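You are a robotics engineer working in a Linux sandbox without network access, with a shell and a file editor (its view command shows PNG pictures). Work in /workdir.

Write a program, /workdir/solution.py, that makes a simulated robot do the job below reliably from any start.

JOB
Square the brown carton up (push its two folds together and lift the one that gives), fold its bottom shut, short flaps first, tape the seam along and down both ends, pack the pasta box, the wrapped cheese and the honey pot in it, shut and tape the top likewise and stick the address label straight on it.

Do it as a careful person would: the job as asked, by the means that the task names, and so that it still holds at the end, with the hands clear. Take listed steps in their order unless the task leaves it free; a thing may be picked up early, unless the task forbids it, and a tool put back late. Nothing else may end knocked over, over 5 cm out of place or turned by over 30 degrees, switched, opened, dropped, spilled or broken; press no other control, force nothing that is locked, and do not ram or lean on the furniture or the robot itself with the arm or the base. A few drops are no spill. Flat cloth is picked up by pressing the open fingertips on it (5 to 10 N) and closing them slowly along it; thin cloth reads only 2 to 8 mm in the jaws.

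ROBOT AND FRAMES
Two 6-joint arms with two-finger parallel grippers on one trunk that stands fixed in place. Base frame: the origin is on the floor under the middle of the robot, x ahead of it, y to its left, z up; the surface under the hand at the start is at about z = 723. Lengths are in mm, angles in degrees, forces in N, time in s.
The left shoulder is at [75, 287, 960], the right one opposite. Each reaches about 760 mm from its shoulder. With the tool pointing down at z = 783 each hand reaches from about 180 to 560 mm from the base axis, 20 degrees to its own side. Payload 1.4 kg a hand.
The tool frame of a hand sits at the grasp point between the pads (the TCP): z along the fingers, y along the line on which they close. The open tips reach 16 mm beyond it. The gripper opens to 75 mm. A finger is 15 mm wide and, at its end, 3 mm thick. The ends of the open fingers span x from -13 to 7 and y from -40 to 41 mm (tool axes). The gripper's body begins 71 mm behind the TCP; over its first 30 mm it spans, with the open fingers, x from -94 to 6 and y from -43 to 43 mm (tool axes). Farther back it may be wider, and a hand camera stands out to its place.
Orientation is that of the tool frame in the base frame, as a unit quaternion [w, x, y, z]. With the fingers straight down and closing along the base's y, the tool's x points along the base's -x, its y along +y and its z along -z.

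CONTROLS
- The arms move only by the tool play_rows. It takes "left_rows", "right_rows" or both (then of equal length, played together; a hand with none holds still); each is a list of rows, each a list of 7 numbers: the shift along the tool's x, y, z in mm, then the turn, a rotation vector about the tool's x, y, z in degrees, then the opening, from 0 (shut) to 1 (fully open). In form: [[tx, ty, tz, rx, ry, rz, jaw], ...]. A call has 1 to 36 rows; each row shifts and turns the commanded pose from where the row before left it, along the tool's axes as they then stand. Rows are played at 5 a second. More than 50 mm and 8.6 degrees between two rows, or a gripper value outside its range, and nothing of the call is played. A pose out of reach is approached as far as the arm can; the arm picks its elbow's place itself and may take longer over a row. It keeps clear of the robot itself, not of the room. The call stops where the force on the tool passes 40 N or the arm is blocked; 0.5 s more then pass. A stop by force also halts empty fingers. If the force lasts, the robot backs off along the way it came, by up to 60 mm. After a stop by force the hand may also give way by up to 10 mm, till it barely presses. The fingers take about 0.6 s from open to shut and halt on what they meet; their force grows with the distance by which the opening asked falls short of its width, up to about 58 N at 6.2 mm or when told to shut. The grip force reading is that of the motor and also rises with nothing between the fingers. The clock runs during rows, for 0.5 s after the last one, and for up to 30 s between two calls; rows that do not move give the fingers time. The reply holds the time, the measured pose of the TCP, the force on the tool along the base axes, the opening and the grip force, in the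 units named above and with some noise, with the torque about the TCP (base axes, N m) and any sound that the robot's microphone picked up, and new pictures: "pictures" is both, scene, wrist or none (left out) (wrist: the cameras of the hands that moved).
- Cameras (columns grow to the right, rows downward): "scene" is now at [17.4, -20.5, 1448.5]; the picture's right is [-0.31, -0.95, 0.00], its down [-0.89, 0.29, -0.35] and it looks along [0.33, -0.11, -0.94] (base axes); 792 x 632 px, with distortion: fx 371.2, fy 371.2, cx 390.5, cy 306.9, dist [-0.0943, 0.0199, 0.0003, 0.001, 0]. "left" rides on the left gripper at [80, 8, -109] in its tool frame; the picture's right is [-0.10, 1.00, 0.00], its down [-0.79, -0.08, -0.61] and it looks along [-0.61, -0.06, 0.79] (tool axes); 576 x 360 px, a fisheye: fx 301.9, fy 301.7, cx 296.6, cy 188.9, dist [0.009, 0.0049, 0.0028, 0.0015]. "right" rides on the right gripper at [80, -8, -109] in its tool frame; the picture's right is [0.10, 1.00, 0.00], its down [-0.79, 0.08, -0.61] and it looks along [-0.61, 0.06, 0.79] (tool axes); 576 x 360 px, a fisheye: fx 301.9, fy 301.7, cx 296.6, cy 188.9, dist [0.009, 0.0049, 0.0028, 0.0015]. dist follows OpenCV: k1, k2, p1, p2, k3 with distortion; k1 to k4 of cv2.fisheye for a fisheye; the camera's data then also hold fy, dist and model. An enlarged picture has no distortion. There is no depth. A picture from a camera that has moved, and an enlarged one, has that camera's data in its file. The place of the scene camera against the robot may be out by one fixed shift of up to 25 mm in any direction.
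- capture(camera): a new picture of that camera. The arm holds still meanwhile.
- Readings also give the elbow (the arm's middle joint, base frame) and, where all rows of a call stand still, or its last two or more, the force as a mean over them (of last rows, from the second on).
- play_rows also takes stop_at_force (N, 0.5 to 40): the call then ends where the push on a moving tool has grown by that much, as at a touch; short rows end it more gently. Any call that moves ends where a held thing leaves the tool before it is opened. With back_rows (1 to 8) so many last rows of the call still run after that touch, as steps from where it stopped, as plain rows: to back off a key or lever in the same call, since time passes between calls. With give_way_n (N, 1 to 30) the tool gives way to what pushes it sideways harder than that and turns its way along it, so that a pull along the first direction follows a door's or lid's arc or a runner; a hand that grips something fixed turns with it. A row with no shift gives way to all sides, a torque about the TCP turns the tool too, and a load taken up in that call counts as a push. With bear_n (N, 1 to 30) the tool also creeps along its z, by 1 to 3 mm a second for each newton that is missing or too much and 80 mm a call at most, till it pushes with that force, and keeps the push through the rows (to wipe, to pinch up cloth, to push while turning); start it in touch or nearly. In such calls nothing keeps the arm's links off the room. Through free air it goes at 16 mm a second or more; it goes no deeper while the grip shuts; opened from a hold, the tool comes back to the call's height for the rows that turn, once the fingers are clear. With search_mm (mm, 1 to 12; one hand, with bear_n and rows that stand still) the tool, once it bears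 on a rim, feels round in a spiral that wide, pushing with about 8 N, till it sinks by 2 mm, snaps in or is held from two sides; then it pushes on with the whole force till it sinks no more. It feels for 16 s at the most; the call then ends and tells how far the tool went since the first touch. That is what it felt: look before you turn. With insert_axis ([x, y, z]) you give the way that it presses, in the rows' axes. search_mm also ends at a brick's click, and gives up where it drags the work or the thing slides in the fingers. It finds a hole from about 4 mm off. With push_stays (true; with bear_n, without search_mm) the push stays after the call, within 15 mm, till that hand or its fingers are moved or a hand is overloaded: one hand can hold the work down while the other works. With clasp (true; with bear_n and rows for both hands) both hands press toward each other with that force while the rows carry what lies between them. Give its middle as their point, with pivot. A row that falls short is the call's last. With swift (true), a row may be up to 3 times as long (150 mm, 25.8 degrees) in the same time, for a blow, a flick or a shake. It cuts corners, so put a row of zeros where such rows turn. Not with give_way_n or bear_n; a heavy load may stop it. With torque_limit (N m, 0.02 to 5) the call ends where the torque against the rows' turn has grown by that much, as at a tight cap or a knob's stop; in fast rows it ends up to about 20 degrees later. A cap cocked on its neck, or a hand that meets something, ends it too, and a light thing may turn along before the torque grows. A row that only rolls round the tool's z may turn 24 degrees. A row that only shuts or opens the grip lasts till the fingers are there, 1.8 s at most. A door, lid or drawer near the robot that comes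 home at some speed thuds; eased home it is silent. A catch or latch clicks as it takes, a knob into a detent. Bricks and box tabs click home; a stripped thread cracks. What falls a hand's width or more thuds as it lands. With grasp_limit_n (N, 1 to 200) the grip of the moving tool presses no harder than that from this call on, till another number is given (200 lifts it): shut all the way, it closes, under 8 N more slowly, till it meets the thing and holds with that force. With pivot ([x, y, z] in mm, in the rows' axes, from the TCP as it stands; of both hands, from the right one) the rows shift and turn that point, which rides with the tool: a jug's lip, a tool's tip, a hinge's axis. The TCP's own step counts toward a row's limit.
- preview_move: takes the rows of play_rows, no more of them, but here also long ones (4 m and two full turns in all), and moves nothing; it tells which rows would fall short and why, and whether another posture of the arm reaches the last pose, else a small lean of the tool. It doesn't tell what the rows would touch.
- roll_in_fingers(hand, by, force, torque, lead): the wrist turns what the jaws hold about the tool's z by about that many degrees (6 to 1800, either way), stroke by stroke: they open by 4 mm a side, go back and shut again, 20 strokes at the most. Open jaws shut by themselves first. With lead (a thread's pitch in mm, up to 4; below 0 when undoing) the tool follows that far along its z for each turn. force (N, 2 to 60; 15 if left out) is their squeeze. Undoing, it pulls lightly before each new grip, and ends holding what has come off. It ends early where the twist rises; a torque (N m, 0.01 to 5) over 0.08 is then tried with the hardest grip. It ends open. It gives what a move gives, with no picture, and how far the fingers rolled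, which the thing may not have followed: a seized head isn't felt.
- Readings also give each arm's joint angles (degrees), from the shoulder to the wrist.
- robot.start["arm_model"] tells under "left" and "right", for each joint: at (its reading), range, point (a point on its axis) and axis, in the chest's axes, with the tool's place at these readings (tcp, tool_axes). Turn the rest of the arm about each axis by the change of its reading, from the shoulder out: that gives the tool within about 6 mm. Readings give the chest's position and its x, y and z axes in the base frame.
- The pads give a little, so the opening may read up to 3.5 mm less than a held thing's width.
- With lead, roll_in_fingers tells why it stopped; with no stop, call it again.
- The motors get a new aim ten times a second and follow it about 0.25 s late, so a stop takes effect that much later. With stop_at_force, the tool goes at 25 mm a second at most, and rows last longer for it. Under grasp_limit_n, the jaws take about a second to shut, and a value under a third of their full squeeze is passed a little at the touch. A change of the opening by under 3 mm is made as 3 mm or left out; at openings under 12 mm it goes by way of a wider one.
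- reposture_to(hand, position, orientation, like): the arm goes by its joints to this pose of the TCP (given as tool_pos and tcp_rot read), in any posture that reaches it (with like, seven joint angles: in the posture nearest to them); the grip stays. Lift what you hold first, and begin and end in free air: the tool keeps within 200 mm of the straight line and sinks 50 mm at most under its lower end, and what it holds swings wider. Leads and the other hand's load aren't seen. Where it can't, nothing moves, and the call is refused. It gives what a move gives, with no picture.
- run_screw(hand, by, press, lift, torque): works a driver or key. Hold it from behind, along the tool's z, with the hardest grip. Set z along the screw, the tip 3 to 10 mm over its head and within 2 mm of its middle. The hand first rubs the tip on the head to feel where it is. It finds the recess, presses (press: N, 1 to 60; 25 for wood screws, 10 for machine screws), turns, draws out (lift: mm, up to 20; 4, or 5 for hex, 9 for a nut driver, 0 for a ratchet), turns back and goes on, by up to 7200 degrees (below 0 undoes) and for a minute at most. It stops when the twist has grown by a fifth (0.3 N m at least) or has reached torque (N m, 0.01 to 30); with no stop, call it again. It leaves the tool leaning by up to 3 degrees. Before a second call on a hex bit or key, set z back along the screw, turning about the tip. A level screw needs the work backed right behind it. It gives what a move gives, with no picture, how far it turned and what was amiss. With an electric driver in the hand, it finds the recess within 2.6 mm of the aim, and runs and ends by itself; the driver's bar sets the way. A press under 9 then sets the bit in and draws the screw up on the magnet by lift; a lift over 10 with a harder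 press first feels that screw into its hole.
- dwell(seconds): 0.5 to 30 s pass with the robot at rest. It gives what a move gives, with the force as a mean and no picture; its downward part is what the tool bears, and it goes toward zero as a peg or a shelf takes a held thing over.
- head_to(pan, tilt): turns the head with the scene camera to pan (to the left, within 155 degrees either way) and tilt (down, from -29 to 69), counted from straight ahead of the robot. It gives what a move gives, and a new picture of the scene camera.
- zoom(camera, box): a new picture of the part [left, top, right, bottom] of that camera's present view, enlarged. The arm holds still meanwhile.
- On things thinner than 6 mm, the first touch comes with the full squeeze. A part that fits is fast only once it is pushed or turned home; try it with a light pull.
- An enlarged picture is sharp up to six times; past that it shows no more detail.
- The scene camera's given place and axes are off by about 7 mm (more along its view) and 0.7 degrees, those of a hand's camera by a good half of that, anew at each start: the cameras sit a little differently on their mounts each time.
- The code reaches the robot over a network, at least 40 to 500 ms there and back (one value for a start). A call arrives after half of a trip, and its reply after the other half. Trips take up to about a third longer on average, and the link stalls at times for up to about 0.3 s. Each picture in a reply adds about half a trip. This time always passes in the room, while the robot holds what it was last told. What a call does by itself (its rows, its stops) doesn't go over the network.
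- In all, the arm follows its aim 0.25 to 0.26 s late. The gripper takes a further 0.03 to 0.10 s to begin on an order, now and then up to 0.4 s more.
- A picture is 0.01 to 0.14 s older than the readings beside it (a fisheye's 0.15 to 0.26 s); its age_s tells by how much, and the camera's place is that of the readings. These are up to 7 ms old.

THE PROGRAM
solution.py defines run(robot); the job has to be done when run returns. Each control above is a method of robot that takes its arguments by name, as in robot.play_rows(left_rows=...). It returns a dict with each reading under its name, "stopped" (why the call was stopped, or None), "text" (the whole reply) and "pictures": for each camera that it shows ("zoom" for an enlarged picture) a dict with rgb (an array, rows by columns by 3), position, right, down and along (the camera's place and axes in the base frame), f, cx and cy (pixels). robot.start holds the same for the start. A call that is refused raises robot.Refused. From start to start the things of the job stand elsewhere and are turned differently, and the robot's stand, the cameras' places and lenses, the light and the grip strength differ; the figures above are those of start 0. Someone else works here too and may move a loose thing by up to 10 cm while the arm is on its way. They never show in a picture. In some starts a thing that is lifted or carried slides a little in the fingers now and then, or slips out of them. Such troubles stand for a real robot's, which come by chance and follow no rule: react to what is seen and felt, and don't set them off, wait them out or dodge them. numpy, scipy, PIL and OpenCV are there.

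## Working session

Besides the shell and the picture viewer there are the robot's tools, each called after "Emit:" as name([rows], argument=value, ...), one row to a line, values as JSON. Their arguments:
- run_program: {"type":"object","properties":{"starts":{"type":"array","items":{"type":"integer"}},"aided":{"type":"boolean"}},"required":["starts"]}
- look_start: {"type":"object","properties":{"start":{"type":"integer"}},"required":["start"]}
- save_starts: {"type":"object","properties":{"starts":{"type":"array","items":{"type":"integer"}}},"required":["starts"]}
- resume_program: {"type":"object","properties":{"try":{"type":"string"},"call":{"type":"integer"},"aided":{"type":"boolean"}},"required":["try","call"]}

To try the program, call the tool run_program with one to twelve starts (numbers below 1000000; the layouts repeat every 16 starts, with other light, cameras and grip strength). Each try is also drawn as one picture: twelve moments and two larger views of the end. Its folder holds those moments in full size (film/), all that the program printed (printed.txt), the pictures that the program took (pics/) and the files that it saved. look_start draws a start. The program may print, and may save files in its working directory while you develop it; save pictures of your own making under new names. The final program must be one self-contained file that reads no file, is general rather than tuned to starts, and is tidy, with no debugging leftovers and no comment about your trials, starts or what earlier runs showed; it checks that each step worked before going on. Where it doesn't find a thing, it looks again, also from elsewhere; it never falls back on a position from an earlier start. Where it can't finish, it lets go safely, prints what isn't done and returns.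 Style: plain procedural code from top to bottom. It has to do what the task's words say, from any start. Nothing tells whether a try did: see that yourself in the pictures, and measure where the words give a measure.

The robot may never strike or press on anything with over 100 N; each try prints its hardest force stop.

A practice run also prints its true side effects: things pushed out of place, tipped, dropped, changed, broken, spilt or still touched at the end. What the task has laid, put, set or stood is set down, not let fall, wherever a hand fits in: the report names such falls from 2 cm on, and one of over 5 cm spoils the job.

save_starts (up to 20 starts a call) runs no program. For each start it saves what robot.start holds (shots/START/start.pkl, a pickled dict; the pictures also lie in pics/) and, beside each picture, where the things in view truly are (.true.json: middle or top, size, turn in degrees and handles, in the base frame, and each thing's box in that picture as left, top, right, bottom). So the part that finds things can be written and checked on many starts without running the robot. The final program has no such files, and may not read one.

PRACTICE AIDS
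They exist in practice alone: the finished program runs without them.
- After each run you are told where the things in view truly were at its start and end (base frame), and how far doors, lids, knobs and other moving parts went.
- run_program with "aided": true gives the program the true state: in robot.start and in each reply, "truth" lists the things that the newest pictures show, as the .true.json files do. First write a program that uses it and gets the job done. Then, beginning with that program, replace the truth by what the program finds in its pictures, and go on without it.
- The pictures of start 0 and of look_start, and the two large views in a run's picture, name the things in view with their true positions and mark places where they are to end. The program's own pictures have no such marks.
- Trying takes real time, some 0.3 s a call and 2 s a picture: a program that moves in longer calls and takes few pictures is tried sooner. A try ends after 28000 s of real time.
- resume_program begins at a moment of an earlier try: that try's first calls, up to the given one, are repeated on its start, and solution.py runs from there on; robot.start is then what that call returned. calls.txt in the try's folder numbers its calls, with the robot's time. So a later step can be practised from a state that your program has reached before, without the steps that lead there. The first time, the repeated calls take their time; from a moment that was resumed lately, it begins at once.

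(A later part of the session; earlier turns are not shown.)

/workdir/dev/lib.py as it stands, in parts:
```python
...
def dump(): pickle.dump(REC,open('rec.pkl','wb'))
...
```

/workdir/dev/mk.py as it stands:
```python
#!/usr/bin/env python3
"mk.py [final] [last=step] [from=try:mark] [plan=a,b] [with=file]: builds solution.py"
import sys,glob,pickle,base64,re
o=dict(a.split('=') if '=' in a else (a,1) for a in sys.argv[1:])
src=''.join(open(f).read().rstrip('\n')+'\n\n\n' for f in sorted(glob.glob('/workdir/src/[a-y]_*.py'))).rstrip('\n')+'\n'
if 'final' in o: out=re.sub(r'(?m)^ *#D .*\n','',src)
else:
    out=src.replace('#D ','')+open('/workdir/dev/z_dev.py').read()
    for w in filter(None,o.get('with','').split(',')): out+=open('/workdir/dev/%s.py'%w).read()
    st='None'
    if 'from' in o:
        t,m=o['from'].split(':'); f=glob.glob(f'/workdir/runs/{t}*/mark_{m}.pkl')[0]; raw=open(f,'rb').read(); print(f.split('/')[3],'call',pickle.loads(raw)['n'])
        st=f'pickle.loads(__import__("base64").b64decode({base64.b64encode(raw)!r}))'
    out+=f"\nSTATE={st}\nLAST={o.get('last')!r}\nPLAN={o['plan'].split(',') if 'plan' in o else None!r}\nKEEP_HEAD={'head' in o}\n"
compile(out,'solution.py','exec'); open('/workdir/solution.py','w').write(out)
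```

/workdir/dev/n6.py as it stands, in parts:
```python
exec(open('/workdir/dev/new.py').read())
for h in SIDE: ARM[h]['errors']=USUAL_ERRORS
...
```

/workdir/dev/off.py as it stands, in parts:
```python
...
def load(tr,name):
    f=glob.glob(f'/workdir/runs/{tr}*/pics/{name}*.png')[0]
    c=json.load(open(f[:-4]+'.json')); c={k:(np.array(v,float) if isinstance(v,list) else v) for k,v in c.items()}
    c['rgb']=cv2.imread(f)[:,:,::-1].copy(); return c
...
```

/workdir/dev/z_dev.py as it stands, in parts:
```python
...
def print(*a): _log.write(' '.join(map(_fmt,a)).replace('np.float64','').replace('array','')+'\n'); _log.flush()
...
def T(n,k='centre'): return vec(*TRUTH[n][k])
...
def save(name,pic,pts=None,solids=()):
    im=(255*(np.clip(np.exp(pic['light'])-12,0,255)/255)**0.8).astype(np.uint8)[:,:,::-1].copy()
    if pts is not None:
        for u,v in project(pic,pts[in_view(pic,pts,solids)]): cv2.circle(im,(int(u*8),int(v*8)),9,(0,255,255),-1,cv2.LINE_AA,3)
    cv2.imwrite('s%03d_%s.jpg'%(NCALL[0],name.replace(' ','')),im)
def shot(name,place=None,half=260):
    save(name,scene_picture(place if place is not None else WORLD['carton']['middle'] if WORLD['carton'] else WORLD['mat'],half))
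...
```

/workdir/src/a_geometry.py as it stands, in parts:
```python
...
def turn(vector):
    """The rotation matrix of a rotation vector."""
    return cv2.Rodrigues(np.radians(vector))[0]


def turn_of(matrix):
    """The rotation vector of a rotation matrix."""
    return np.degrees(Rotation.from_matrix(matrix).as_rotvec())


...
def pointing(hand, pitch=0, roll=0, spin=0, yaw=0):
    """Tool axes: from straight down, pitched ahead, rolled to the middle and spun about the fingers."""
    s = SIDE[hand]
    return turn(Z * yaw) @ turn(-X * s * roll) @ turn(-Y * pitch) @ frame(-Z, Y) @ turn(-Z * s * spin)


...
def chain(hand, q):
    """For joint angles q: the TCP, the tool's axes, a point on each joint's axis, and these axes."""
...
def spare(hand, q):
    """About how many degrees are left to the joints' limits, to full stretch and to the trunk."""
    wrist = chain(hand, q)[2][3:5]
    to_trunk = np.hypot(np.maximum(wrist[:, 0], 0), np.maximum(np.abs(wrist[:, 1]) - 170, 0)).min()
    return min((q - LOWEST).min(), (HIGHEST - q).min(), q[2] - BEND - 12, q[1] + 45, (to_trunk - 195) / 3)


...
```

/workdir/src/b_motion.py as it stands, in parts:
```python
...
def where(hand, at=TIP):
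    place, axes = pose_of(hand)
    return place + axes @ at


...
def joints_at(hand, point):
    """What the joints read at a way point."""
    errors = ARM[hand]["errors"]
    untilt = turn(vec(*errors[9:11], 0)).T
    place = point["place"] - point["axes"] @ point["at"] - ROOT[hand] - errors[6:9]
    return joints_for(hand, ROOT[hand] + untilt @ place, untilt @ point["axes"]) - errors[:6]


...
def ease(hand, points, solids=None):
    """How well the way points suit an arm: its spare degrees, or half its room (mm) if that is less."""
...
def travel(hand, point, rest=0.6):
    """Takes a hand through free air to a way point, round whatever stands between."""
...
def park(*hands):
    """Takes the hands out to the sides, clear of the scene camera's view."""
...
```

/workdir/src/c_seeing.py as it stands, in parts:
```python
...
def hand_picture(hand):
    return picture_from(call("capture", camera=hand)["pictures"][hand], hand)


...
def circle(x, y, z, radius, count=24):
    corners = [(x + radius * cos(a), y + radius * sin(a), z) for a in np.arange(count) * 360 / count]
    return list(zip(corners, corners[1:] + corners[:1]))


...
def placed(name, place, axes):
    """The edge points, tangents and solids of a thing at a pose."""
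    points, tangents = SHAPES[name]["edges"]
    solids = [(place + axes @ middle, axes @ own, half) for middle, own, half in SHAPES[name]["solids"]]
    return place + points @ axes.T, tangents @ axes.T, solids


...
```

Emit:
run_program(starts=[10,1,9,0], aided=true)

```text
start 10: the program ran to its end; ended at 244 s after 154 calls; force stops 0; side effects: none; picture: runs/073_start10/film.png
truly, at the start (base frame, mm): pasta box middle [517.0, 396.0, 750.0], turned 133.0 degrees; brown carton inside top [407.0, 114.0, 806.0], turned -91.0 degrees; wrapped cheese middle [321.0, 364.0, 740.0], turned 144.0 degrees; honey pot middle [398.0, -456.0, 751.0], turned 46.0 degrees; address label middle [665.0, 279.0, 795.0], turned -112.0 degrees; brown carton back bottom flap middle [356.0, -45.0, 734.0], turned to 0.0 degrees (shut 90.0, open 0.0); brown carton front bottom flap middle [360.0, 115.0, 725.0], turned to 0.0 degrees (shut 90.0, open 0.0); brown carton back wall middle [448.0, -47.0, 734.0], turned to 178.0 degrees (shut 90.0, open 0.0); brown carton left bottom flap middle [365.0, 155.0, 731.0], turned to 0.0 degrees (shut 90.0, open 0.0); brown carton left wall middle [452.0, 153.0, 731.0], turned to 2.0 degrees (shut 90.0, open 0.0); brown carton back top flap middle [539.0, -50.0, 734.0], turned to 0.0 degrees (shut 90.0, open 0.0); brown carton front top flap middle [543.0, 110.0, 725.0], turned to 0.0 degrees (shut 90.0, open 0.0); brown carton left top flap middle [540.0, 150.0, 731.0], turned to 0.0 degrees (shut 90.0, open 0.0); red tape gun middle [443.0, -330.0, 749.0], turned 4.0 degrees
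truly, at the end (base frame, mm): brown carton middle [458.0, 121.0, 725.0], turned -91.0 degrees; pasta box middle [517.0, 396.0, 750.0], turned 133.0 degrees; brown carton inside top [414.0, 121.0, 806.0], turned -91.0 degrees; wrapped cheese middle [321.0, 364.0, 740.0], turned 144.0 degrees; honey pot middle [398.0, -456.0, 751.0], turned 46.0 degrees; address label middle [665.0, 279.0, 795.0], turned -112.0 degrees; brown carton left wall middle [459.0, 161.0, 731.0], turned to 2.0 degrees (shut 90.0, open 0.0); brown carton back wall middle [456.0, -39.0, 734.0], turned to 178.0 degrees (shut 90.0, open 0.0); brown carton left bottom flap middle [372.0, 162.0, 731.0], turned to 0.0 degrees (shut 90.0, open 0.0); brown carton right bottom flap middle [368.0, -78.0, 728.0], turned to -0.0 degrees (shut 90.0, open 0.0); brown carton left top flap middle [546.0, 159.0, 731.0], turned to 0.0 degrees (shut 90.0, open 0.0); brown carton back bottom flap middle [365.0, -38.0, 734.0], turned to 0.0 degrees (shut 90.0, open 0.0); brown carton back top flap middle [547.0, -41.0, 734.0], turned to 0.0 degrees (shut 90.0, open 0.0); brown carton front bottom flap middle [367.0, 122.0, 725.0], turned to 0.0 degrees (shut 90.0, open 0.0); brown carton front top flap middle [550.0, 119.0, 725.0], turned to 0.0 degrees (shut 90.0, open 0.0); red tape gun middle [443.0, -330.0, 749.0], turned 4.0 degrees
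truly, parts that move: brown carton back bottom flap turns from 90 (shut) to 0 (open) degrees: 0 at the start, 0 to 0 on the way, 0 at the end; brown carton front bottom flap turns from 90 (shut) to 0 (open) degrees: 0 at the start, 0 to 0 on the way, 0 at the end; brown carton back wall turns from 90 (shut) to 0 (open) degrees: 178 at the start, 178 to 178 on the way, 178 at the end; brown carton left bottom flap turns from 90 (shut) to 0 (open) degrees: 0 at the start, 0 to 0 on the way, 0 at the end; brown carton left wall turns from 90 (shut) to 0 (open) degrees: 2 at the start, 2 to 2 on the way, 2 at the end; brown carton back top flap turns from 90 (shut) to 0 (open) degrees: 0 at the start, 0 to 0 on the way, 0 at the end; brown carton front top flap turns from 90 (shut) to 0 (open) degrees: 0 at the start, 0 to 0 on the way, 0 at the end; brown carton left top flap turns from 90 (shut) to 0 (open) degrees: 0 at the start, 0 to 0 on the way, 0 at the end

start 1: the program ran to its end; ended at 168 s after 92 calls; force stops 0; side effects: none; picture: runs/073_start1/film.png
truly, at the start (base frame, mm): brown carton middle [347.0, -33.0, 725.0], turned -71.0 degrees; pasta box middle [466.0, 378.0, 750.0], turned -25.0 degrees; brown carton inside top [305.0, -48.0, 806.0], turned -71.0 degrees; wrapped cheese middle [313.0, 285.0, 740.0], turned -74.0 degrees; honey pot middle [277.0, -519.0, 751.0], turned 102.0 degrees; address label middle [634.0, 184.0, 795.0], turned -87.0 degrees; brown carton front bottom flap middle [261.0, -63.0, 725.0], turned to 0.0 degrees (shut 90.0, open 0.0); brown carton back bottom flap middle [314.0, -214.0, 734.0], turned to 0.0 degrees (shut 90.0, open 0.0); brown carton back wall middle [400.0, -184.0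, 734.0], turned to 178.0 degrees (shut 90.0, open 0.0); brown carton left bottom flap middle [251.0, -24.0, 731.0], turned to 0.0 degrees (shut 90.0, open 0.0); brown carton left wall middle [334.0, 5.0, 731.0], turned to 2.0 degrees (shut 90.0, open 0.0); brown carton front top flap middle [433.0, -3.0, 725.0], turned to 0.0 degrees (shut 90.0, open 0.0); brown carton back top flap middle [486.0, -154.0, 734.0], turned to 0.0 degrees (shut 90.0, open 0.0); brown carton left top flap middle [416.0, 34.0, 731.0], turned to 0.0 degrees (shut 90.0, open 0.0); red tape gun middle [406.0, -376.0, 749.0], turned 0.0 degrees; label feeder middle [660.0, 185.0, 757.0], turned -87.0 degrees
truly, at the end (base frame, mm): brown carton middle [320.0, -2.0, 725.0], turned -67.0 degrees; pasta box middle [466.0, 378.0, 750.0], turned -25.0 degrees; brown carton inside top [279.0, -20.0, 806.0], turned -67.0 degrees; wrapped cheese middle [313.0, 285.0, 740.0], turned -74.0 degrees; address label middle [634.0, 184.0, 795.0], turned -87.0 degrees; brown carton right wall middle [399.0, -186.0, 728.0], turned to 2.0 degrees (shut 90.0, open 0.0); brown carton left wall middle [305.0, 35.0, 731.0], turned to 2.0 degrees (shut 90.0, open 0.0); brown carton back wall middle [383.0, -149.0, 734.0], turned to 178.0 degrees (shut 90.0, open 0.0); brown carton right bottom flap middle [318.0, -221.0, 728.0], turned to -0.0 degrees (shut 90.0, open 0.0); brown carton left bottom flap middle [224.0, 0.0, 731.0], turned to 0.0 degrees (shut 90.0, open 0.0); red tape gun middle [406.0, -376.0, 749.0], turned 0.0 degrees; brown carton left top flap middle [385.0, 69.0, 731.0], turned to 0.0 degrees (shut 90.0, open 0.0); brown carton back bottom flap middle [299.0, -185.0, 734.0], turned to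 0.0 degrees (shut 90.0, open 0.0); brown carton back top flap middle [467.0, -114.0, 734.0], turned to 0.0 degrees (shut 90.0, open 0.0); brown carton front bottom flap middle [236.0, -38.0, 725.0], turned to 0.0 degrees (shut 90.0, open 0.0); brown carton front top flap middle [404.0, 34.0, 725.0], turned to 0.0 degrees (shut 90.0, open 0.0)
truly, parts that move: brown carton front bottom flap turns from 90 (shut) to 0 (open) degrees: 0 at the start, 0 to 0 on the way, 0 at the end; brown carton back bottom flap turns from 90 (shut) to 0 (open) degrees: 0 at the start, 0 to 0 on the way, 0 at the end; brown carton back wall turns from 90 (shut) to 0 (open) degrees: 178 at the start, 178 to 178 on the way, 178 at the end; brown carton left bottom flap turns from 90 (shut) to 0 (open) degrees: 0 at the start, 0 to 0 on the way, 0 at the end; brown carton left wall turns from 90 (shut) to 0 (open) degrees: 2 at the start, 2 to 2 on the way, 2 at the end; brown carton front top flap turns from 90 (shut) to 0 (open) degrees: 0 at the start, 0 to 0 on the way, 0 at the end; brown carton back top flap turns from 90 (shut) to 0 (open) degrees: 0 at the start, 0 to 0 on the way, 0 at the end; brown carton left top flap turns from 90 (shut) to 0 (open) degrees: 0 at the start, 0 to 0 on the way, 0 at the end

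start 9: the program ran to its end; ended at 281 s after 156 calls; force stops 0; side effects: none; picture: runs/073_start9/film.png
truly, at the start (base frame, mm): brown carton middle [466.0, 163.0, 725.0], turned -81.0 degrees; pasta box middle [534.0, 461.0, 750.0], turned 21.0 degrees; brown carton inside top [422.0, 156.0, 806.0], turned -81.0 degrees; wrapped cheese middle [392.0, 469.0, 740.0], turned 20.0 degrees; honey pot middle [387.0, -392.0, 751.0], turned -165.0 degrees; address label middle [647.0, 389.0, 795.0], turned -94.0 degrees; brown carton back bottom flap middle [401.0, -10.0, 734.0], turned to 0.0 degrees (shut 90.0, open 0.0); brown carton front bottom flap middle [376.0, 148.0, 725.0], turned to 0.0 degrees (shut 90.0, open 0.0); brown carton left bottom flap middle [373.0, 188.0, 731.0], turned to 0.0 degrees (shut 90.0, open 0.0); brown carton back wall middle [492.0, 5.0, 734.0], turned to 178.0 degrees (shut 90.0, open 0.0); brown carton left wall middle [459.0, 202.0, 731.0], turned to 2.0 degrees (shut 90.0, open 0.0); brown carton left top flap middle [546.0, 217.0, 731.0], turned to 0.0 degrees (shut 90.0, open 0.0); brown carton back top flap middle [582.0, 20.0, 734.0], turned to 0.0 degrees (shut 90.0, open 0.0); brown carton front top flap middle [556.0, 178.0, 725.0], turned to 0.0 degrees (shut 90.0, open 0.0); red tape gun middle [528.0, -228.0, 749.0], turned 1.0 degrees; label feeder middle [673.0, 388.0, 757.0], turned -94.0 degrees
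truly, at the end (base frame, mm): brown carton middle [475.0, 172.0, 725.0], turned -82.0 degrees; pasta box middle [534.0, 461.0, 750.0], turned 21.0 degrees; brown carton inside top [430.0, 165.0, 806.0], turned -82.0 degrees; wrapped cheese middle [392.0, 469.0, 740.0], turned 20.0 degrees; address label middle [647.0, 389.0, 795.0], turned -94.0 degrees; brown carton left wall middle [469.0, 212.0, 731.0], turned to 2.0 degrees (shut 90.0, open 0.0); brown carton right wall middle [504.0, -26.0, 728.0], turned to 2.0 degrees (shut 90.0, open 0.0); brown carton back wall middle [498.0, 14.0, 734.0], turned to 178.0 degrees (shut 90.0, open 0.0); brown carton left bottom flap middle [382.0, 199.0, 731.0], turned to 0.0 degrees (shut 90.0, open 0.0); brown carton right bottom flap middle [417.0, -39.0, 728.0], turned to -0.0 degrees (shut 90.0, open 0.0); brown carton left top flap middle [555.0, 224.0, 731.0], turned to 0.0 degrees (shut 90.0, open 0.0); brown carton back bottom flap middle [407.0, 0.0, 734.0], turned to 0.0 degrees (shut 90.0, open 0.0); brown carton back top flap middle [588.0, 27.0, 734.0], turned to 0.0 degrees (shut 90.0, open 0.0); brown carton front bottom flap middle [384.0, 159.0, 725.0], turned to 0.0 degrees (shut 90.0, open 0.0); red tape gun middle [528.0, -228.0, 749.0], turned 1.0 degrees; brown carton front top flap middle [565.0, 185.0, 725.0], turned to 0.0 degrees (shut 90.0, open 0.0)
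truly, parts that move: brown carton back bottom flap turns from 90 (shut) to 0 (open) degrees: 0 at the start, 0 to 0 on the way, 0 at the end; brown carton front bottom flap turns from 90 (shut) to 0 (open) degrees: 0 at the start, 0 to 0 on the way, 0 at the end; brown carton left bottom flap turns from 90 (shut) to 0 (open) degrees: 0 at the start, 0 to 0 on the way, 0 at the end; brown carton back wall turns from 90 (shut) to 0 (open) degrees: 178 at the start, 176.4 to 178 on the way, 178 at the end; brown carton left wall turns from 90 (shut) to 0 (open) degrees: 2 at the start, 2 to 3.6 on the way, 2 at the end; brown carton left top flap turns from 90 (shut) to 0 (open) degrees: 0 at the start, 0 to 0 on the way, 0 at the end; brown carton back top flap turns from 90 (shut) to 0 (open) degrees: 0 at the start, 0 to 0 on the way, 0 at the end; brown carton front top flap turns from 90 (shut) to 0 (open) degrees: 0 at the start, 0 to 0 on the way, 0 at the end

start 0: the program ran to its end; ended at 163 s after 89 calls; force stops 2, the hardest at 48 N; side effects: parcel label feed is still touched; picture: runs/073_start0/film.png
truly, at the start (base frame, mm): pasta box middle [340.0, 210.0, 750.0], turned -87.0 degrees; brown carton inside top [310.0, -35.0, 806.0], turned -90.0 degrees; wrapped cheese middle [230.0, 200.0, 740.0], turned -147.0 degrees; honey pot middle [317.0, -559.0, 751.0], turned -86.0 degrees; address label middle [480.0, 200.0, 795.0], turned -90.0 degrees; brown carton back wall middle [355.0, -195.0, 734.0], turned to 178.0 degrees (shut 90.0, open 0.0); brown carton back bottom flap middle [264.0, -195.0, 734.0], turned to 0.0 degrees (shut 90.0, open 0.0); brown carton front bottom flap middle [264.0, -35.0, 725.0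], turned to 0.0 degrees (shut 90.0, open 0.0); brown carton left wall middle [355.0, 5.0, 731.0], turned to 2.0 degrees (shut 90.0, open 0.0); brown carton left bottom flap middle [268.0, 5.0, 731.0], turned to 0.0 degrees (shut 90.0, open 0.0); brown carton back top flap middle [446.0, -195.0, 734.0], turned to 0.0 degrees (shut 90.0, open 0.0); brown carton front top flap middle [446.0, -35.0, 725.0], turned to 0.0 degrees (shut 90.0, open 0.0); brown carton left top flap middle [442.0, 5.0, 731.0], turned to 0.0 degrees (shut 90.0, open 0.0); label feeder middle [506.0, 200.0, 757.0], turned -90.0 degrees; red tape gun middle [358.0, -420.0, 749.0], turned 0.0 degrees
truly, at the end (base frame, mm): brown carton middle [358.0, -20.0, 725.0], turned -92.0 degrees; pasta box middle [340.0, 210.0, 750.0], turned -87.0 degrees; brown carton inside top [314.0, -19.0, 806.0], turned -92.0 degrees; wrapped cheese middle [230.0, 200.0, 740.0], turned -147.0 degrees; address label middle [480.0, 200.0, 795.0], turned -90.0 degrees; brown carton back wall middle [353.0, -180.0, 734.0], turned to 178.0 degrees (shut 90.0, open 0.0); brown carton left top flap middle [447.0, 17.0, 731.0], turned to 0.0 degrees (shut 90.0, open 0.0); brown carton left wall middle [360.0, 20.0, 731.0], turned to 2.0 degrees (shut 90.0, open 0.0); brown carton back top flap middle [444.0, -183.0, 734.0], turned to 0.0 degrees (shut 90.0, open 0.0); brown carton front top flap middle [449.0, -23.0, 725.0], turned to 0.0 degrees (shut 90.0, open 0.0); label feeder middle [506.0, 200.0, 757.0], turned -90.0 degrees; brown carton back bottom flap middle [261.0, -177.0, 734.0], turned to 0.0 degrees (shut 90.0, open 0.0); red tape gun middle [358.0, -420.0, 749.0], turned 0.0 degrees; brown carton left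 bottom flap middle [272.0, 23.0, 731.0], turned to 0.0 degrees (shut 90.0, open 0.0); brown carton front bottom flap middle [267.0, -17.0, 725.0], turned to 0.0 degrees (shut 90.0, open 0.0); carton leaflet middle [649.0, -425.0, 853.0], turned -90.0 degrees
truly, parts that move: brown carton back wall turns from 90 (shut) to 0 (open) degrees: 178 at the start, 178 to 178 on the way, 178 at the end; brown carton back bottom flap turns from 90 (shut) to 0 (open) degrees: 0 at the start, 0 to 0 on the way, 0 at the end; brown carton front bottom flap turns from 90 (shut) to 0 (open) degrees: 0 at the start, 0 to 0 on the way, 0 at the end; brown carton left wall turns from 90 (shut) to 0 (open) degrees: 2 at the start, 2 to 2 on the way, 2 at the end; brown carton left bottom flap turns from 90 (shut) to 0 (open) degrees: 0 at the start, 0 to 0 on the way, 0 at the end; brown carton back top flap turns from 90 (shut) to 0 (open) degrees: 0 at the start, 0 to 0 on the way, 0 at the end; brown carton front top flap turns from 90 (shut) to 0 (open) degrees: 0 at the start, 0 to 0 on the way, 0 at the end; brown carton left top flap turns from 90 (shut) to 0 (open) degrees: 0 at the start, 0 to 0 on the way, 0 at the end
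```

```bash
cd /workdir/runs; head -c 3800 073_start10/log.txt; for s in 1 0; do echo; echo == $s; head -c 1900 073_start$s/log.txt; done
```

```text
  flat [463.2  69.2] -1.3 0.88 0.61 158
  cal 20 10 [462.9 -14.7 723. ] -0.5 
   [ 0.1  0.4 -0.3 -3.1  0.5  0.9 -9.7  0.  -0.7  0.3 -0.5  0.8  2.9 -2.1  0.1 -0.2 -0.1] 
   [-1.1  0.7  0.5  2.  -2.7 -1.8 10.5  2.8 -3.  -0.4 -1.  -3.7  3.   2.6 -0.3 -0.1 -0.1]
MARK calibrate 52 t 115
  saw pasta b 1 [523. 398.] -48 err [6. 2.] -1 0.83 0.93 100
  saw wrapped 1 [325. 368.] -36 err [4. 4.] -0 0.63 0.96 82
  saw label 1 [671. 279.] -22 err [6. 0.] -0 0.60 0.83 105
  saw honey p 1 [ 398. -456.] 0 err [-0. -0.] -0 0.64 0.88 52
  saw tape gu 1 [ 352. -354.] 4 err [1. 0.] 0 0.80 0.89 118
MARK survey 63 t 124
  flat [453.7  32.7] -1.7 0.88 0.61 158
  folds -10 {'left': (10, 18), 'right': (10, 26)}
  flat [453.7  32.7] -1.7 0.88 0.57 146
  sq #74 2 7 [-4. -5. -2.] [ 7. 25.  4.] 380.5 [ 0.  0. -0.] | [450.  33. 730.] yaw 89 wall 2 B 0 -0 0 0 T 0 -0 0 0
  flat [454.   32.4] -2.0 0.88 0.55 147
  folds -10 {'left': (10, 18), 'right': (10, 26)}
  flat [454.   32.4] -2.0 0.88 0.56 147
  sq #86 2 7 [-4. -3. -3.] [ 7. 21.  4.] 385.6 [-4. -3.  2.] | [450.  32. 730.] yaw 88 wall 2 B 0 -0 0 0 T 0 -0 0 0
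  flat [454.   32.4] -2.0 0.87 0.57 148
  folds -10 {'left': (10, 18), 'right': (10, 26)}
  flat [454.   32.4] -2.0 0.87 0.56 146
  sq #98 2 7 [-6. -1. -2.] [ 6. 10.  2.] 398.8 [ 2. -6.  1.] | [450.  36. 730.] yaw 89 wall 2 B 0 -0 0 0 T 0 -0 0 0
  sq #100 2 29 [-8. -6. -2.] [10. 18.  5.] 386.4 [ -8. -27.   2.] | [452.  36. 730.] yaw 89 wall 2 B 0 -0 0 0 T 0 -0 0 0
  flat [456.2  36. ] -2.0 0.88 0.59 148
  folds -10 {'left': (10, 16), 'right': (10, 27)}
  flat [456.1  35.9] -2.1 0.87 0.57 146
  sq #112 2 7 [-5. -4. -3.] [ 7. 24.  5.] 381.4 [-6. -3.  2.] | [452.  35. 730.] yaw 88 wall 2 B 0 -0 0 0 T 0 -0 0 0
  flat [456.1  34.8] -2.0 0.87 0.55 147
  folds -10 {'left': (10, 17), 'right': (10, 26)}
  flat [456.1  34.9] -2.0 0.87 0.57 147
  sq #122 2 7 [-4. -4. -2.] [4. 7. 1.] 398.4 [-7. -8.  4.] | [452.  36. 730.] yaw 88 wall 2 B 0 0 0 0 T 0 -0 0 0
  sq #124 2 29 [-6. -8. -2.] [12. 16.  5.] 385.9 [ -7. -26.   3.] | [456.  36. 731.] yaw 89 wall 2 B 0 0 0 0 T 0 -0 0 0
  flat [458.5  36.1] -1.6 0.87 0.59 148
  folds -10 {'left': (10, 16), 'right': (10, 27)}
  flat [458.5  36.1] -1.6 0.88 0.58 146
  sq #136 2 7 [-3. -2. -1.] [ 5. 22.  4.] 385.8 [-5. -3.  2.] | [454.  38. 730.] yaw 89 wall 2 B 0 -0 0 0 T 0 -0 0 0
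  flat [458.7  38. ] -1.8 0.88 0.59 148
  folds -10 {'left': (10, 15), 'right': (10, 28)}
  flat [458.7  38.1] -1.8 0.88 0.59 146
  sq #148 2 7 [-3. -3. -2.] [3. 8. 2.] 398.8 [-4. -7.  1.] | [455.  40. 730.] yaw 89 wall 2 B 0 -0 0 0 T 0 -0 0 0
  sq #150 2 29 [-5. -7. -2.] [ 9. 17.  5.] 386.3 [ -8. -26.   4.] | [457.  40. 730.] yaw 89 wall 2 B 0 -0 0 0 T 0 -0 0 0
FAILED square_up 151 the carton does not open
  fail #152 | [457.  41. 730.] yaw 89 wall 2 B 0 -0 0 0 T 0 -0 0 0

== 1
  flat [ 395.2 -116.8] 19.6 0.84 0.58 158
  cal 20 10 [418.4 -65.  723. ] -0.3 
   [-0.2  1.1  0.3 -2.2 -0.1  1.2  0.1 -1.7  0.1  0.3 -1.4 -5.6 -6.1 -0.3 -0.2 -0.2  0.1] 
   [ 0.5 -0.   0.4 -1.7  1.9  0.3  0.9  1.1 -3.3 -0.1 -0.9  4.3 -1.1 -2.9 -0.1 -0.4  0. ]
MARK calibrate 52 t 114
  saw pasta b 1 [474. 379.] -25 err [8. 1.] 0 0.71 0.94 111
  saw wrapped 1 [321. 286.] -74 err [8. 1.] 0 0.61 0.90 82
  saw label 1 [643. 185.] 2 err [9. 1.] -1 0.61 0.83 105
  saw honey p 3 [ 285. -519.] 0 err [ 8. -0.] 0 0.59 0.17 52
  saw tape gu 2 [ 321. -392.] 0 err [ 9. -0.] -0 0.73 0.11 118
MARK survey 74 t 134
  flat [ 382.5 -108.6] 19.3 0.84 0.57 158
  folds 40 {'left': (10, 35), 'right': (20, 1)}
  flat [ 372.1 -102.3] 23.0 0.37 0.35 158
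  flat [360.8 -75.6] 23.1 0.84 0.45 158
  folds -10 {'left': (10, 12), 'right': (0, 7)}
  flat [360.6 -75.8] 23.0 0.78 0.34 149
  TEXT 89 left hand out of reach, approached as far as the arm can: row 1 (row 1: the arm would meet the robot's body; short by 10.0 mm and 0.0 degrees)
FAILED square_up 89 a pose was out of reach
  fail #90 | [352. -76. 730.] yaw -67 wall 2 B 0 -0 0 0 T 0 -0 0 0

== 0
  flat [ 347.7 -122.7] -0.8 0.91 1.00 158
  cal 20 10 [ 363.6 -117.   723. ] 0.6 
   [-0.5  0.5  0.3  1.3 -1.7 -1.3  7.1 -1.8 -3.8  0.5 -1.2  1.7 -0.7 -5.1  0.1 -0.2  0. ] 
   [-0.  -0.8  0.2 -1.7  0.7 -1.4 -7.9  1.4 -6.3 -0.2 -0.6 -5.1  2.3 -2.1  0.1 -0.2 -0.1]
MARK calibrate 52 t 113
  saw pasta b 1 [342. 208.] -87 err [ 2. -2.] -0 0.68 0.96 111
  saw wrapped 1 [231. 200.] 32 err [1. 0.] -1 0.48 0.83 82
  saw label 1 [483. 198.] 0 err [ 3. -2.] -0 0.62 0.83 105
  saw honey p 1 [ 317. -562.] 0 err [-0. -3.] 0 0.65 0.53 52
  saw tape gu 1 [ 266. -439.] 0 err [ 1. -2.] -0 0.84 0.86 118
MARK survey 63 t 122
  flat [ 357.4 -117.3] -0.2 0.91 1.00 158
  folds -40 {'left': (30, 6), 'right': (10, 8)}
  flat [ 357.4 -117.2] -0.2 0.91 0.91 147
  sq #74 2 7 [0. 0. 7.] [-2. 19.  1.] 390.9 [ 1. -1.  0.] | [ 356. -104.  730.] yaw 87 wall 2 B 0 -0 0 0 T 0 -0 0 0
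  flat [ 357.9 -105.3] -3.0 0.92 0.72 148
  folds 40 {'left': (20, 4), 'right': (30, 7)}
  flat [ 357.9 -105.4] -3.0 0.91 0.73 149
  TEXT 85 stopped in row 8 (left hand): the force on the tool passed its limit at 46 N (the readings are from after the stop); the commanded pose is now the measured one
  TEXT 86 stopped in row 3 (left hand): the force on the tool passed its limit at 48 N (the readings are from after the stop); the commanded pose is now the measured one
FAILED square_up 86 stopped in row 3 (left hand): the force on the tool passed its limit at 48 N (the readings are from after the stop); the commanded pose is now the measured one
  fail #87 | [ 356. -100.  730.] yaw 88 wall 2 B 0 -0 0 0 T 0 -0 0 0
```

```bash
cd /workdir; tail -5 runs/073_start1/calls.txt; ls runs/073_start1 runs/073_start0 | tr '\n' ' '; python3 - <<'E'
from PIL import Image
import glob
ims=[Image.open(glob.glob(f'/workdir/runs/073_start{s}/*fail.jpg')[0]).resize((600,600)) for s in (0,1)]
o=Image.new('RGB',(1200,600)); [o.paste(i,(600*k,0)) for k,i in enumerate(ims)]; o.save('/workdir/pics/m.png')
import pickle
TR=pickle.load(open('/workdir/runs/064_start0/D.pkl','rb'))['truth']; print(TR.get('label feeder'))
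E
grep -n "def margin" -B1 -A6 dev/kin.py; grep -n "def ik" -A14 dev/kin.py | cut -c1-220
```

```text
88 164.4 s zoom
89 165.4 s play_rows
90 165.5 s capture
91 165.6 s zoom
92 168.4 s head_to
runs/073_start0: calls.txt film film.png log.txt mark_calibrate.pkl mark_survey.pkl pics printed.txt s088_fail.jpg solution.py  runs/073_start1: calls.txt film film.png log.txt mark_calibrate.pkl mark_survey.pkl pics printed.txt s091_fail.jpg solution.py {'name': 'label feeder', 'centre': [506.0, 200.0, 757.0], 'size': [120.0, 118.0, 75.0], 'yaw': -90.0, 'tilt': 0, 'foot_top_z': [720.0, 795.0]}
83-    return best
84:def margin(h,p,R):
85-    "least margin (about degrees) to the joint limits and to the trunk"
86-    q,m=ik(h,p,R)
87-    if m<-15: return m
88-    k=arm_balls(h,p,R,0.3)[10:16]
89-    return min(m,(np.hypot(np.maximum(k[:,0],0),np.maximum(np.abs(k[:,1])-170,0)).min()-185)/3,q[1]+45)
6:def ik(h,p,R):
7-    """joint angles (deg) of the usual posture, and their least margin to the limits"""
8-    s=SIDE[h]; w=p+R@np.array([-OFFX,0,-L4])-np.array([60,300*s,960.])
9-    az=np.arctan2(w[1],w[0]); r=np.hypot(w[0],w[1])-20
10-    er=np.array([np.cos(az),np.sin(az),0]); n=np.array([-np.sin(az),np.cos(az),0]); z=R[:,2]
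11-    pitch=np.arctan2(z@er,z[2])
12-    if pitch<-np.pi/4: pitch+=2*np.pi
13-    q5=np.degrees(np.arccos(np.clip(z@n,-1,1)))
14-    a5=-np.cos(pitch)*er+np.sin(pitch)*np.array([0,0,1.])
15-    q6=np.degrees(np.arctan2(a5@R[:,1],-(a5@R[:,0])))
16-    r4,z4=r-L3*np.sin(pitch),w[2]-L3*np.cos(pitch); d=np.hypot(r4,z4)
17-    c=(d*d-L1*L1-L2*L2)/(2*L1*L2); over=max(0,d-L1-L2)
18-    b=np.arccos(np.clip(c,-1,1))
19-    q2=np.degrees(np.arctan2(r4,z4)-np.arctan2(L2*np.sin(b),L1+L2*np.cos(b))); q3=np.degrees(b)+BEND
20-    q=np.array([-s*np.degrees(az),q2,q3,np.degrees(pitch)-q2-q3,90+s*(90-q5),-s*q6])
```

View /workdir/pics/m.png

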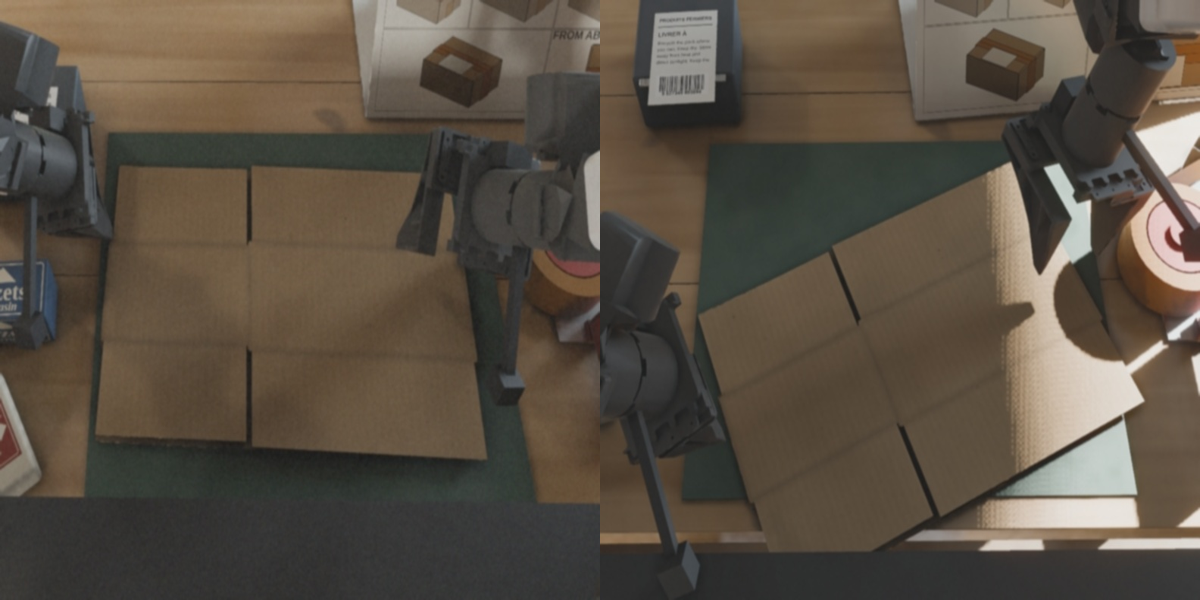

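```bash
cd /workdir; cat > dev/x1.py <<'E'
def probe():
    h='left'; rng=np.random.default_rng(1); D=[]
    travel(h,way(vec(380,170,880),pointing(h,12,15,-20),0)); p0,R0=ARM[h]['sent']
    while len(D)<500:
        w=way(vec(rng.uniform(150,340),rng.uniform(-120,380),rng.uniform(725,1000)),pointing(h,rng.uniform(-10,45),rng.uniform(-15,55),rng.uniform(-110,60)))
        q=joints_at(h,w)
        if min((q-LOWEST).min(),(HIGHEST-q).min())<2: continue
        p,R=chain(h,q)[:2]
        r=LINK['robot'].preview_move(left_rows=[[*map(float,R0.T@(p-p0)),*map(float,turn_of(R0.T@R)),0]])
        D.append((q,r['text']))
    pickle.dump(D,open('D.pkl','wb')); park()
def label_look():
    h='left'; L=WORLD['things']['label']; A=L['axes']; P=L['place']+A@vec(-57,0,75)
    for k,(pit,d) in enumerate(((60,70),(75,45))):
        R=turn(Z*L['yaw'])@pointing(h,pit); w=way(P-R[:,2]*d+Z*15,R,40); print(ease(h,[w]))
        travel(h,w,rest=1.2); pic=hand_picture(h); e=placed('label',L['place'],A); save('label',pic,e[0],e[2])
    park(); shot('label',L['place']+Z*60,110)
E
dev/mk.py with=x1 from=073_start1:survey plan=probe,label_look
```

```text
073_start10 call 63
```

Emit:
resume_program(try="073_start1", call=74, aided=false)

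```text
start 1: the program ran to its end; ended at 189 s after 511 calls; force stops 0; side effects: none; picture: runs/074_start1/film.png
truly, at the start (base frame, mm): brown carton middle [347.0, -33.0, 725.0], turned -71.0 degrees; pasta box middle [466.0, 378.0, 750.0], turned -25.0 degrees; brown carton inside top [305.0, -48.0, 806.0], turned -71.0 degrees; wrapped cheese middle [313.0, 285.0, 740.0], turned -74.0 degrees; honey pot middle [277.0, -519.0, 751.0], turned 102.0 degrees; address label middle [634.0, 184.0, 795.0], turned -87.0 degrees; brown carton front bottom flap middle [261.0, -63.0, 725.0], turned to 0.0 degrees (shut 90.0, open 0.0); brown carton back bottom flap middle [314.0, -214.0, 734.0], turned to 0.0 degrees (shut 90.0, open 0.0); brown carton back wall middle [400.0, -184.0, 734.0], turned to 178.0 degrees (shut 90.0, open 0.0); brown carton left bottom flap middle [251.0, -24.0, 731.0], turned to 0.0 degrees (shut 90.0, open 0.0); brown carton left wall middle [334.0, 5.0, 731.0], turned to 2.0 degrees (shut 90.0, open 0.0); brown carton front top flap middle [433.0, -3.0, 725.0], turned to 0.0 degrees (shut 90.0, open 0.0); brown carton back top flap middle [486.0, -154.0, 734.0], turned to 0.0 degrees (shut 90.0, open 0.0); brown carton left top flap middle [416.0, 34.0, 731.0], turned to 0.0 degrees (shut 90.0, open 0.0); red tape gun middle [406.0, -376.0, 749.0], turned 0.0 degrees; label feeder middle [660.0, 185.0, 757.0], turned -87.0 degrees
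truly, at the end (base frame, mm): pasta box middle [506.0, 379.0, 750.0], turned -27.0 degrees; honey pot middle [277.0, -519.0, 751.0], turned 102.0 degrees; address label middle [634.0, 184.0, 795.0], turned -87.0 degrees; red tape gun middle [406.0, -376.0, 749.0], turned 0.0 degrees; brown carton right bottom flap middle [331.0, -251.0, 728.0], turned to -0.0 degrees (shut 90.0, open 0.0); brown carton back bottom flap middle [314.0, -214.0, 734.0], turned to 0.0 degrees (shut 90.0, open 0.0); brown carton right wall middle [413.0, -222.0, 728.0], turned to 2.0 degrees (shut 90.0, open 0.0); brown carton back wall middle [400.0, -184.0, 734.0], turned to 178.0 degrees (shut 90.0, open 0.0)
truly, parts that move: brown carton front bottom flap turns from 90 (shut) to 0 (open) degrees: 0 at the start, 0 to 0 on the way, 0 at the end; brown carton back bottom flap turns from 90 (shut) to 0 (open) degrees: 0 at the start, 0 to 0 on the way, 0 at the end; brown carton back wall turns from 90 (shut) to 0 (open) degrees: 178 at the start, 178 to 178 on the way, 178 at the end; brown carton left bottom flap turns from 90 (shut) to 0 (open) degrees: 0 at the start, 0 to 0 on the way, 0 at the end; brown carton left wall turns from 90 (shut) to 0 (open) degrees: 2 at the start, 2 to 2 on the way, 2 at the end; brown carton front top flap turns from 90 (shut) to 0 (open) degrees: 0 at the start, 0 to 0 on the way, 0 at the end; brown carton back top flap turns from 90 (shut) to 0 (open) degrees: 0 at the start, 0 to 0 on the way, 0 at the end; brown carton left top flap turns from 90 (shut) to 0 (open) degrees: 0 at the start, 0 to 0 on the way, 0 at the end
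```

```bash
cd /workdir; sed -i 's#runs/{t}\*/mark#runs/{t}/mark#' dev/mk.py; cat runs/074_start1/log.txt | head -c 600; cat > dev/n7.py <<'E'
exec(open('/workdir/dev/new.py').read()); import collections,re
D=pickle.load(open('/workdir/runs/074_start1/D.pkl','rb'))
print(collections.Counter(re.sub(r'[-\d.]+','#',t)[:150] for q,t in D).most_common(6))
bad=np.array(["robot's body" in t for q,t in D]); ok=np.array(['short' not in t or 'none' in t for q,t in D]); Q=np.array([q for q,t in D])
sp=np.array([spare('left',q) for q in Q])
print(bad.sum(),ok.sum(),'spare of bad',np.percentile(sp[bad],[50,75,90,95,100]),'of good',np.percentile(sp[~bad],[0,2,5,10,25]))
for q,t in [d for d,b,s in zip(D,bad,sp) if b and s>3][:14]:
    p,R,pts,_=chain('left',q); print(q.round(),'cam',(p+R@vec(85,8,-122)).round(),'kn',pts[3].round(),'wr',pts[4].round(),re.findall(r'short by [\d.]+',t))
E
python3 dev/n7.py
```

```text
MARK probe 66 t 172
56.6
32.9
MARK label_look 73 t 186
END
[('every row is in reach', 384), ("left hand would fall short: row # (row #: the arm would meet the robot's body; short by # mm and # degrees; no clear posture reaches the last pose fro", 113), ("left hand would fall short: row # (row #: the arm would meet the robot's body; short by # mm and # degrees; another posture of the arm reaches the las", 3)]
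116 384 spare of bad [-5.6  8.7 19.2 26.9 34. ] of good [-45.7 -31.9 -25.3 -15.9   1.5]
[ 16. -12. 153.  41.  59.  48.] cam [ 103.  183. 1005.] kn [ 221.  255. 1066.] wr [218. 256. 992.] ['short by 18.0']
[  9.   5. 166.  -4.  81. -18.] cam [116. 332. 841.] kn [197. 279. 990.] wr [214. 276. 918.] ['short by 57.0']
[-67. -26. 150.  66.  52. -70.] cam [ 25. 395. 935.] kn [ 115.  430. 1112.] wr [ 110.  419. 1039.] ['short by 133.0']
[-65.  34. 134.  54.  42. -48.] cam [ 71. 406. 871.] kn [179. 553. 953.] wr [158. 508. 898.] ['short by 46.0']
[ 15.  -4. 146.  51.  92.  42.] cam [112. 205. 971.] kn [ 254.  247. 1068.] wr [238. 251. 996.] ['short by 7.0']
[-37.  -5. 165.  32.  64.  22.] cam [ 92. 254. 946.] kn [ 171.  383. 1013.] wr [158. 374. 941.] ['short by 45.0']
[ 62.  30. 121.  -8. 108.  40.] cam [162. -14. 830.] kn [ 213.   17. 1005.] wr [234. -22. 946.] ['short by 44.0']
[ -7.  31. 150.   2.  37.  -4.] cam [139. 285. 834.] kn [270. 327. 940.] wr [265. 327. 866.] ['short by 43.0']
[ 13.   2. 167. -22.  82.  60.] cam [165. 160. 870.] kn [191. 271. 995.] wr [231. 262. 934.] ['short by 6.0']
[-69.  13. 140.  63.  36. -25.] cam [ 82. 360. 970.] kn [ 146.  528. 1024.] wr [131. 488. 964.] ['short by 76.0']
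[-44.  20. 143.  27.  54. -29.] cam [117. 397. 862.] kn [233. 467. 993.] wr [224. 459. 920.] ['short by 38.0']
[  2.  11. 158. -13. 100. -15.] cam [166. 344. 839.] kn [234. 293. 988.] wr [263. 292. 920.] ['short by 31.0']
[-57.  30. 147.  14.  41.   5.] cam [133. 346. 872.] kn [182. 488. 947.] wr [174. 477. 874.] ['short by 17.0']
[ -9.  -1. 169. -24.  86. -20.] cam [148. 363. 827.] kn [182. 320. 995.] wr [224. 327. 935.] ['short by 55.0']
```

```bash
cd /workdir; cat >> dev/n7.py <<'E'
import matplotlib; matplotlib.use('Agg'); import matplotlib.pyplot as plt
C=np.array([(lambda p,R,*_:p+R@vec(85,8,-122))(*chain('left',q)) for q in Q]); f,a=plt.subplots(1,3,figsize=(15,5))
for ax,(lo,hi) in zip(a[:2],((0,900),(900,1300))):
    m=(C[:,2]>lo)&(C[:,2]<hi); ax.scatter(C[m,1],C[m,0],c=np.where(bad[m],'r','g'),s=14); ax.grid(); ax.set_ylim(-50,300)
m=C[:,1]>150; a[2].scatter(C[m,0],C[m,2],c=np.where(bad[m],'r','g'),s=14); a[2].grid(); a[2].set_xlim(-50,300); plt.tight_layout(); plt.savefig('/workdir/pics/m.png',dpi=80)
E
python3 dev/n7.py >/dev/null
```

```text
Traceback (most recent call last):
  File "/workdir/dev/n7.py", line 9, in <module>
    import matplotlib; matplotlib.use('Agg'); import matplotlib.pyplot as plt
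    ^^^^^^^^^^^^^^^^^
ModuleNotFoundError: No module named 'matplotlib'
```

View /workdir/pics/m.png

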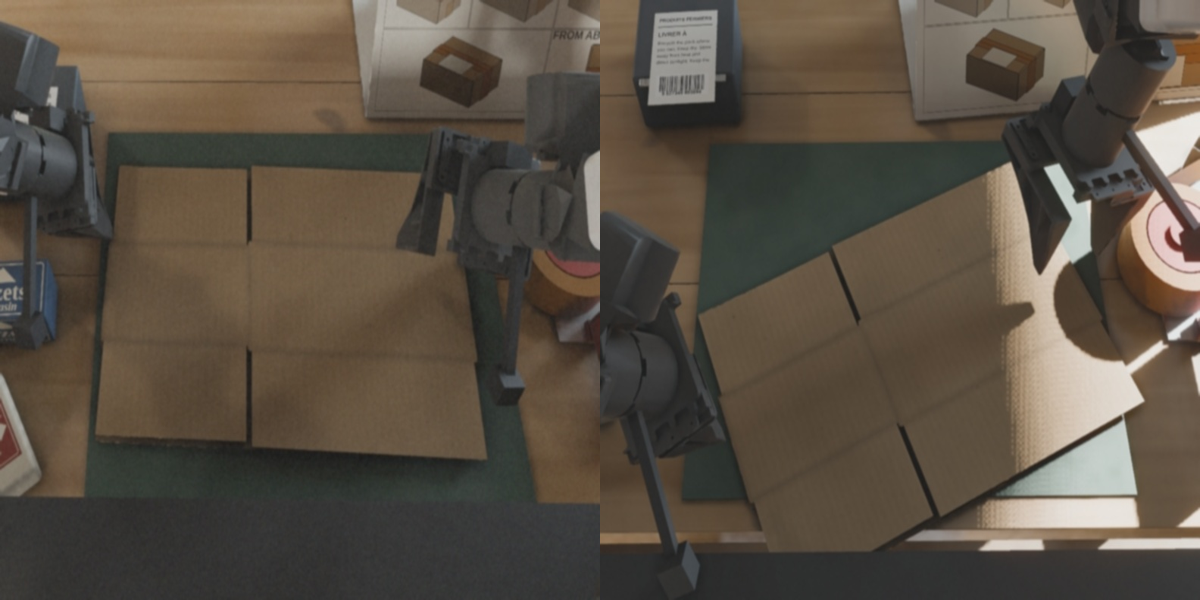

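```bash
cd /workdir; head -7 dev/n7.py | sed '$d' > /tmp/a.py; cat >> /tmp/a.py <<'E'
C=np.array([(lambda p,R,*_:p+R@vec(85,8,-122))(*chain('left',q)) for q in Q]); im=np.full((400,1500,3),255,np.uint8)
for c,b in zip(C,bad):
    col=(0,0,255) if b else (0,160,0); o=0 if c[2]<900 else 600
    cv2.circle(im,(int(o+c[1]*0.9+100),int(340-c[0])),3,col,-1)
    if 150<c[1]<450: cv2.circle(im,(int(1200+c[0]*0.9),int(400-(c[2]-740)*0.9)),3,col,-1)
for x in (0,100,200): cv2.line(im,(0,340-x),(1190,340-x),(150,150,150)); cv2.line(im,(int(1200+x*.9),0),(int(1200+x*.9),400),(150,150,150))
for o in (0,600):
    for y in (0,150,300,450): cv2.line(im,(int(o+100+y*.9),0),(int(o+100+y*.9),400),(150,150,150))
for z in (800,900,1000): cv2.line(im,(1200,int(400-(z-740)*.9)),(1500,int(400-(z-740)*.9)),(150,150,150))
cv2.imwrite('/workdir/pics/m.png',im)
E
python3 /tmp/a.py >/dev/null
```

```text
(no output)
```

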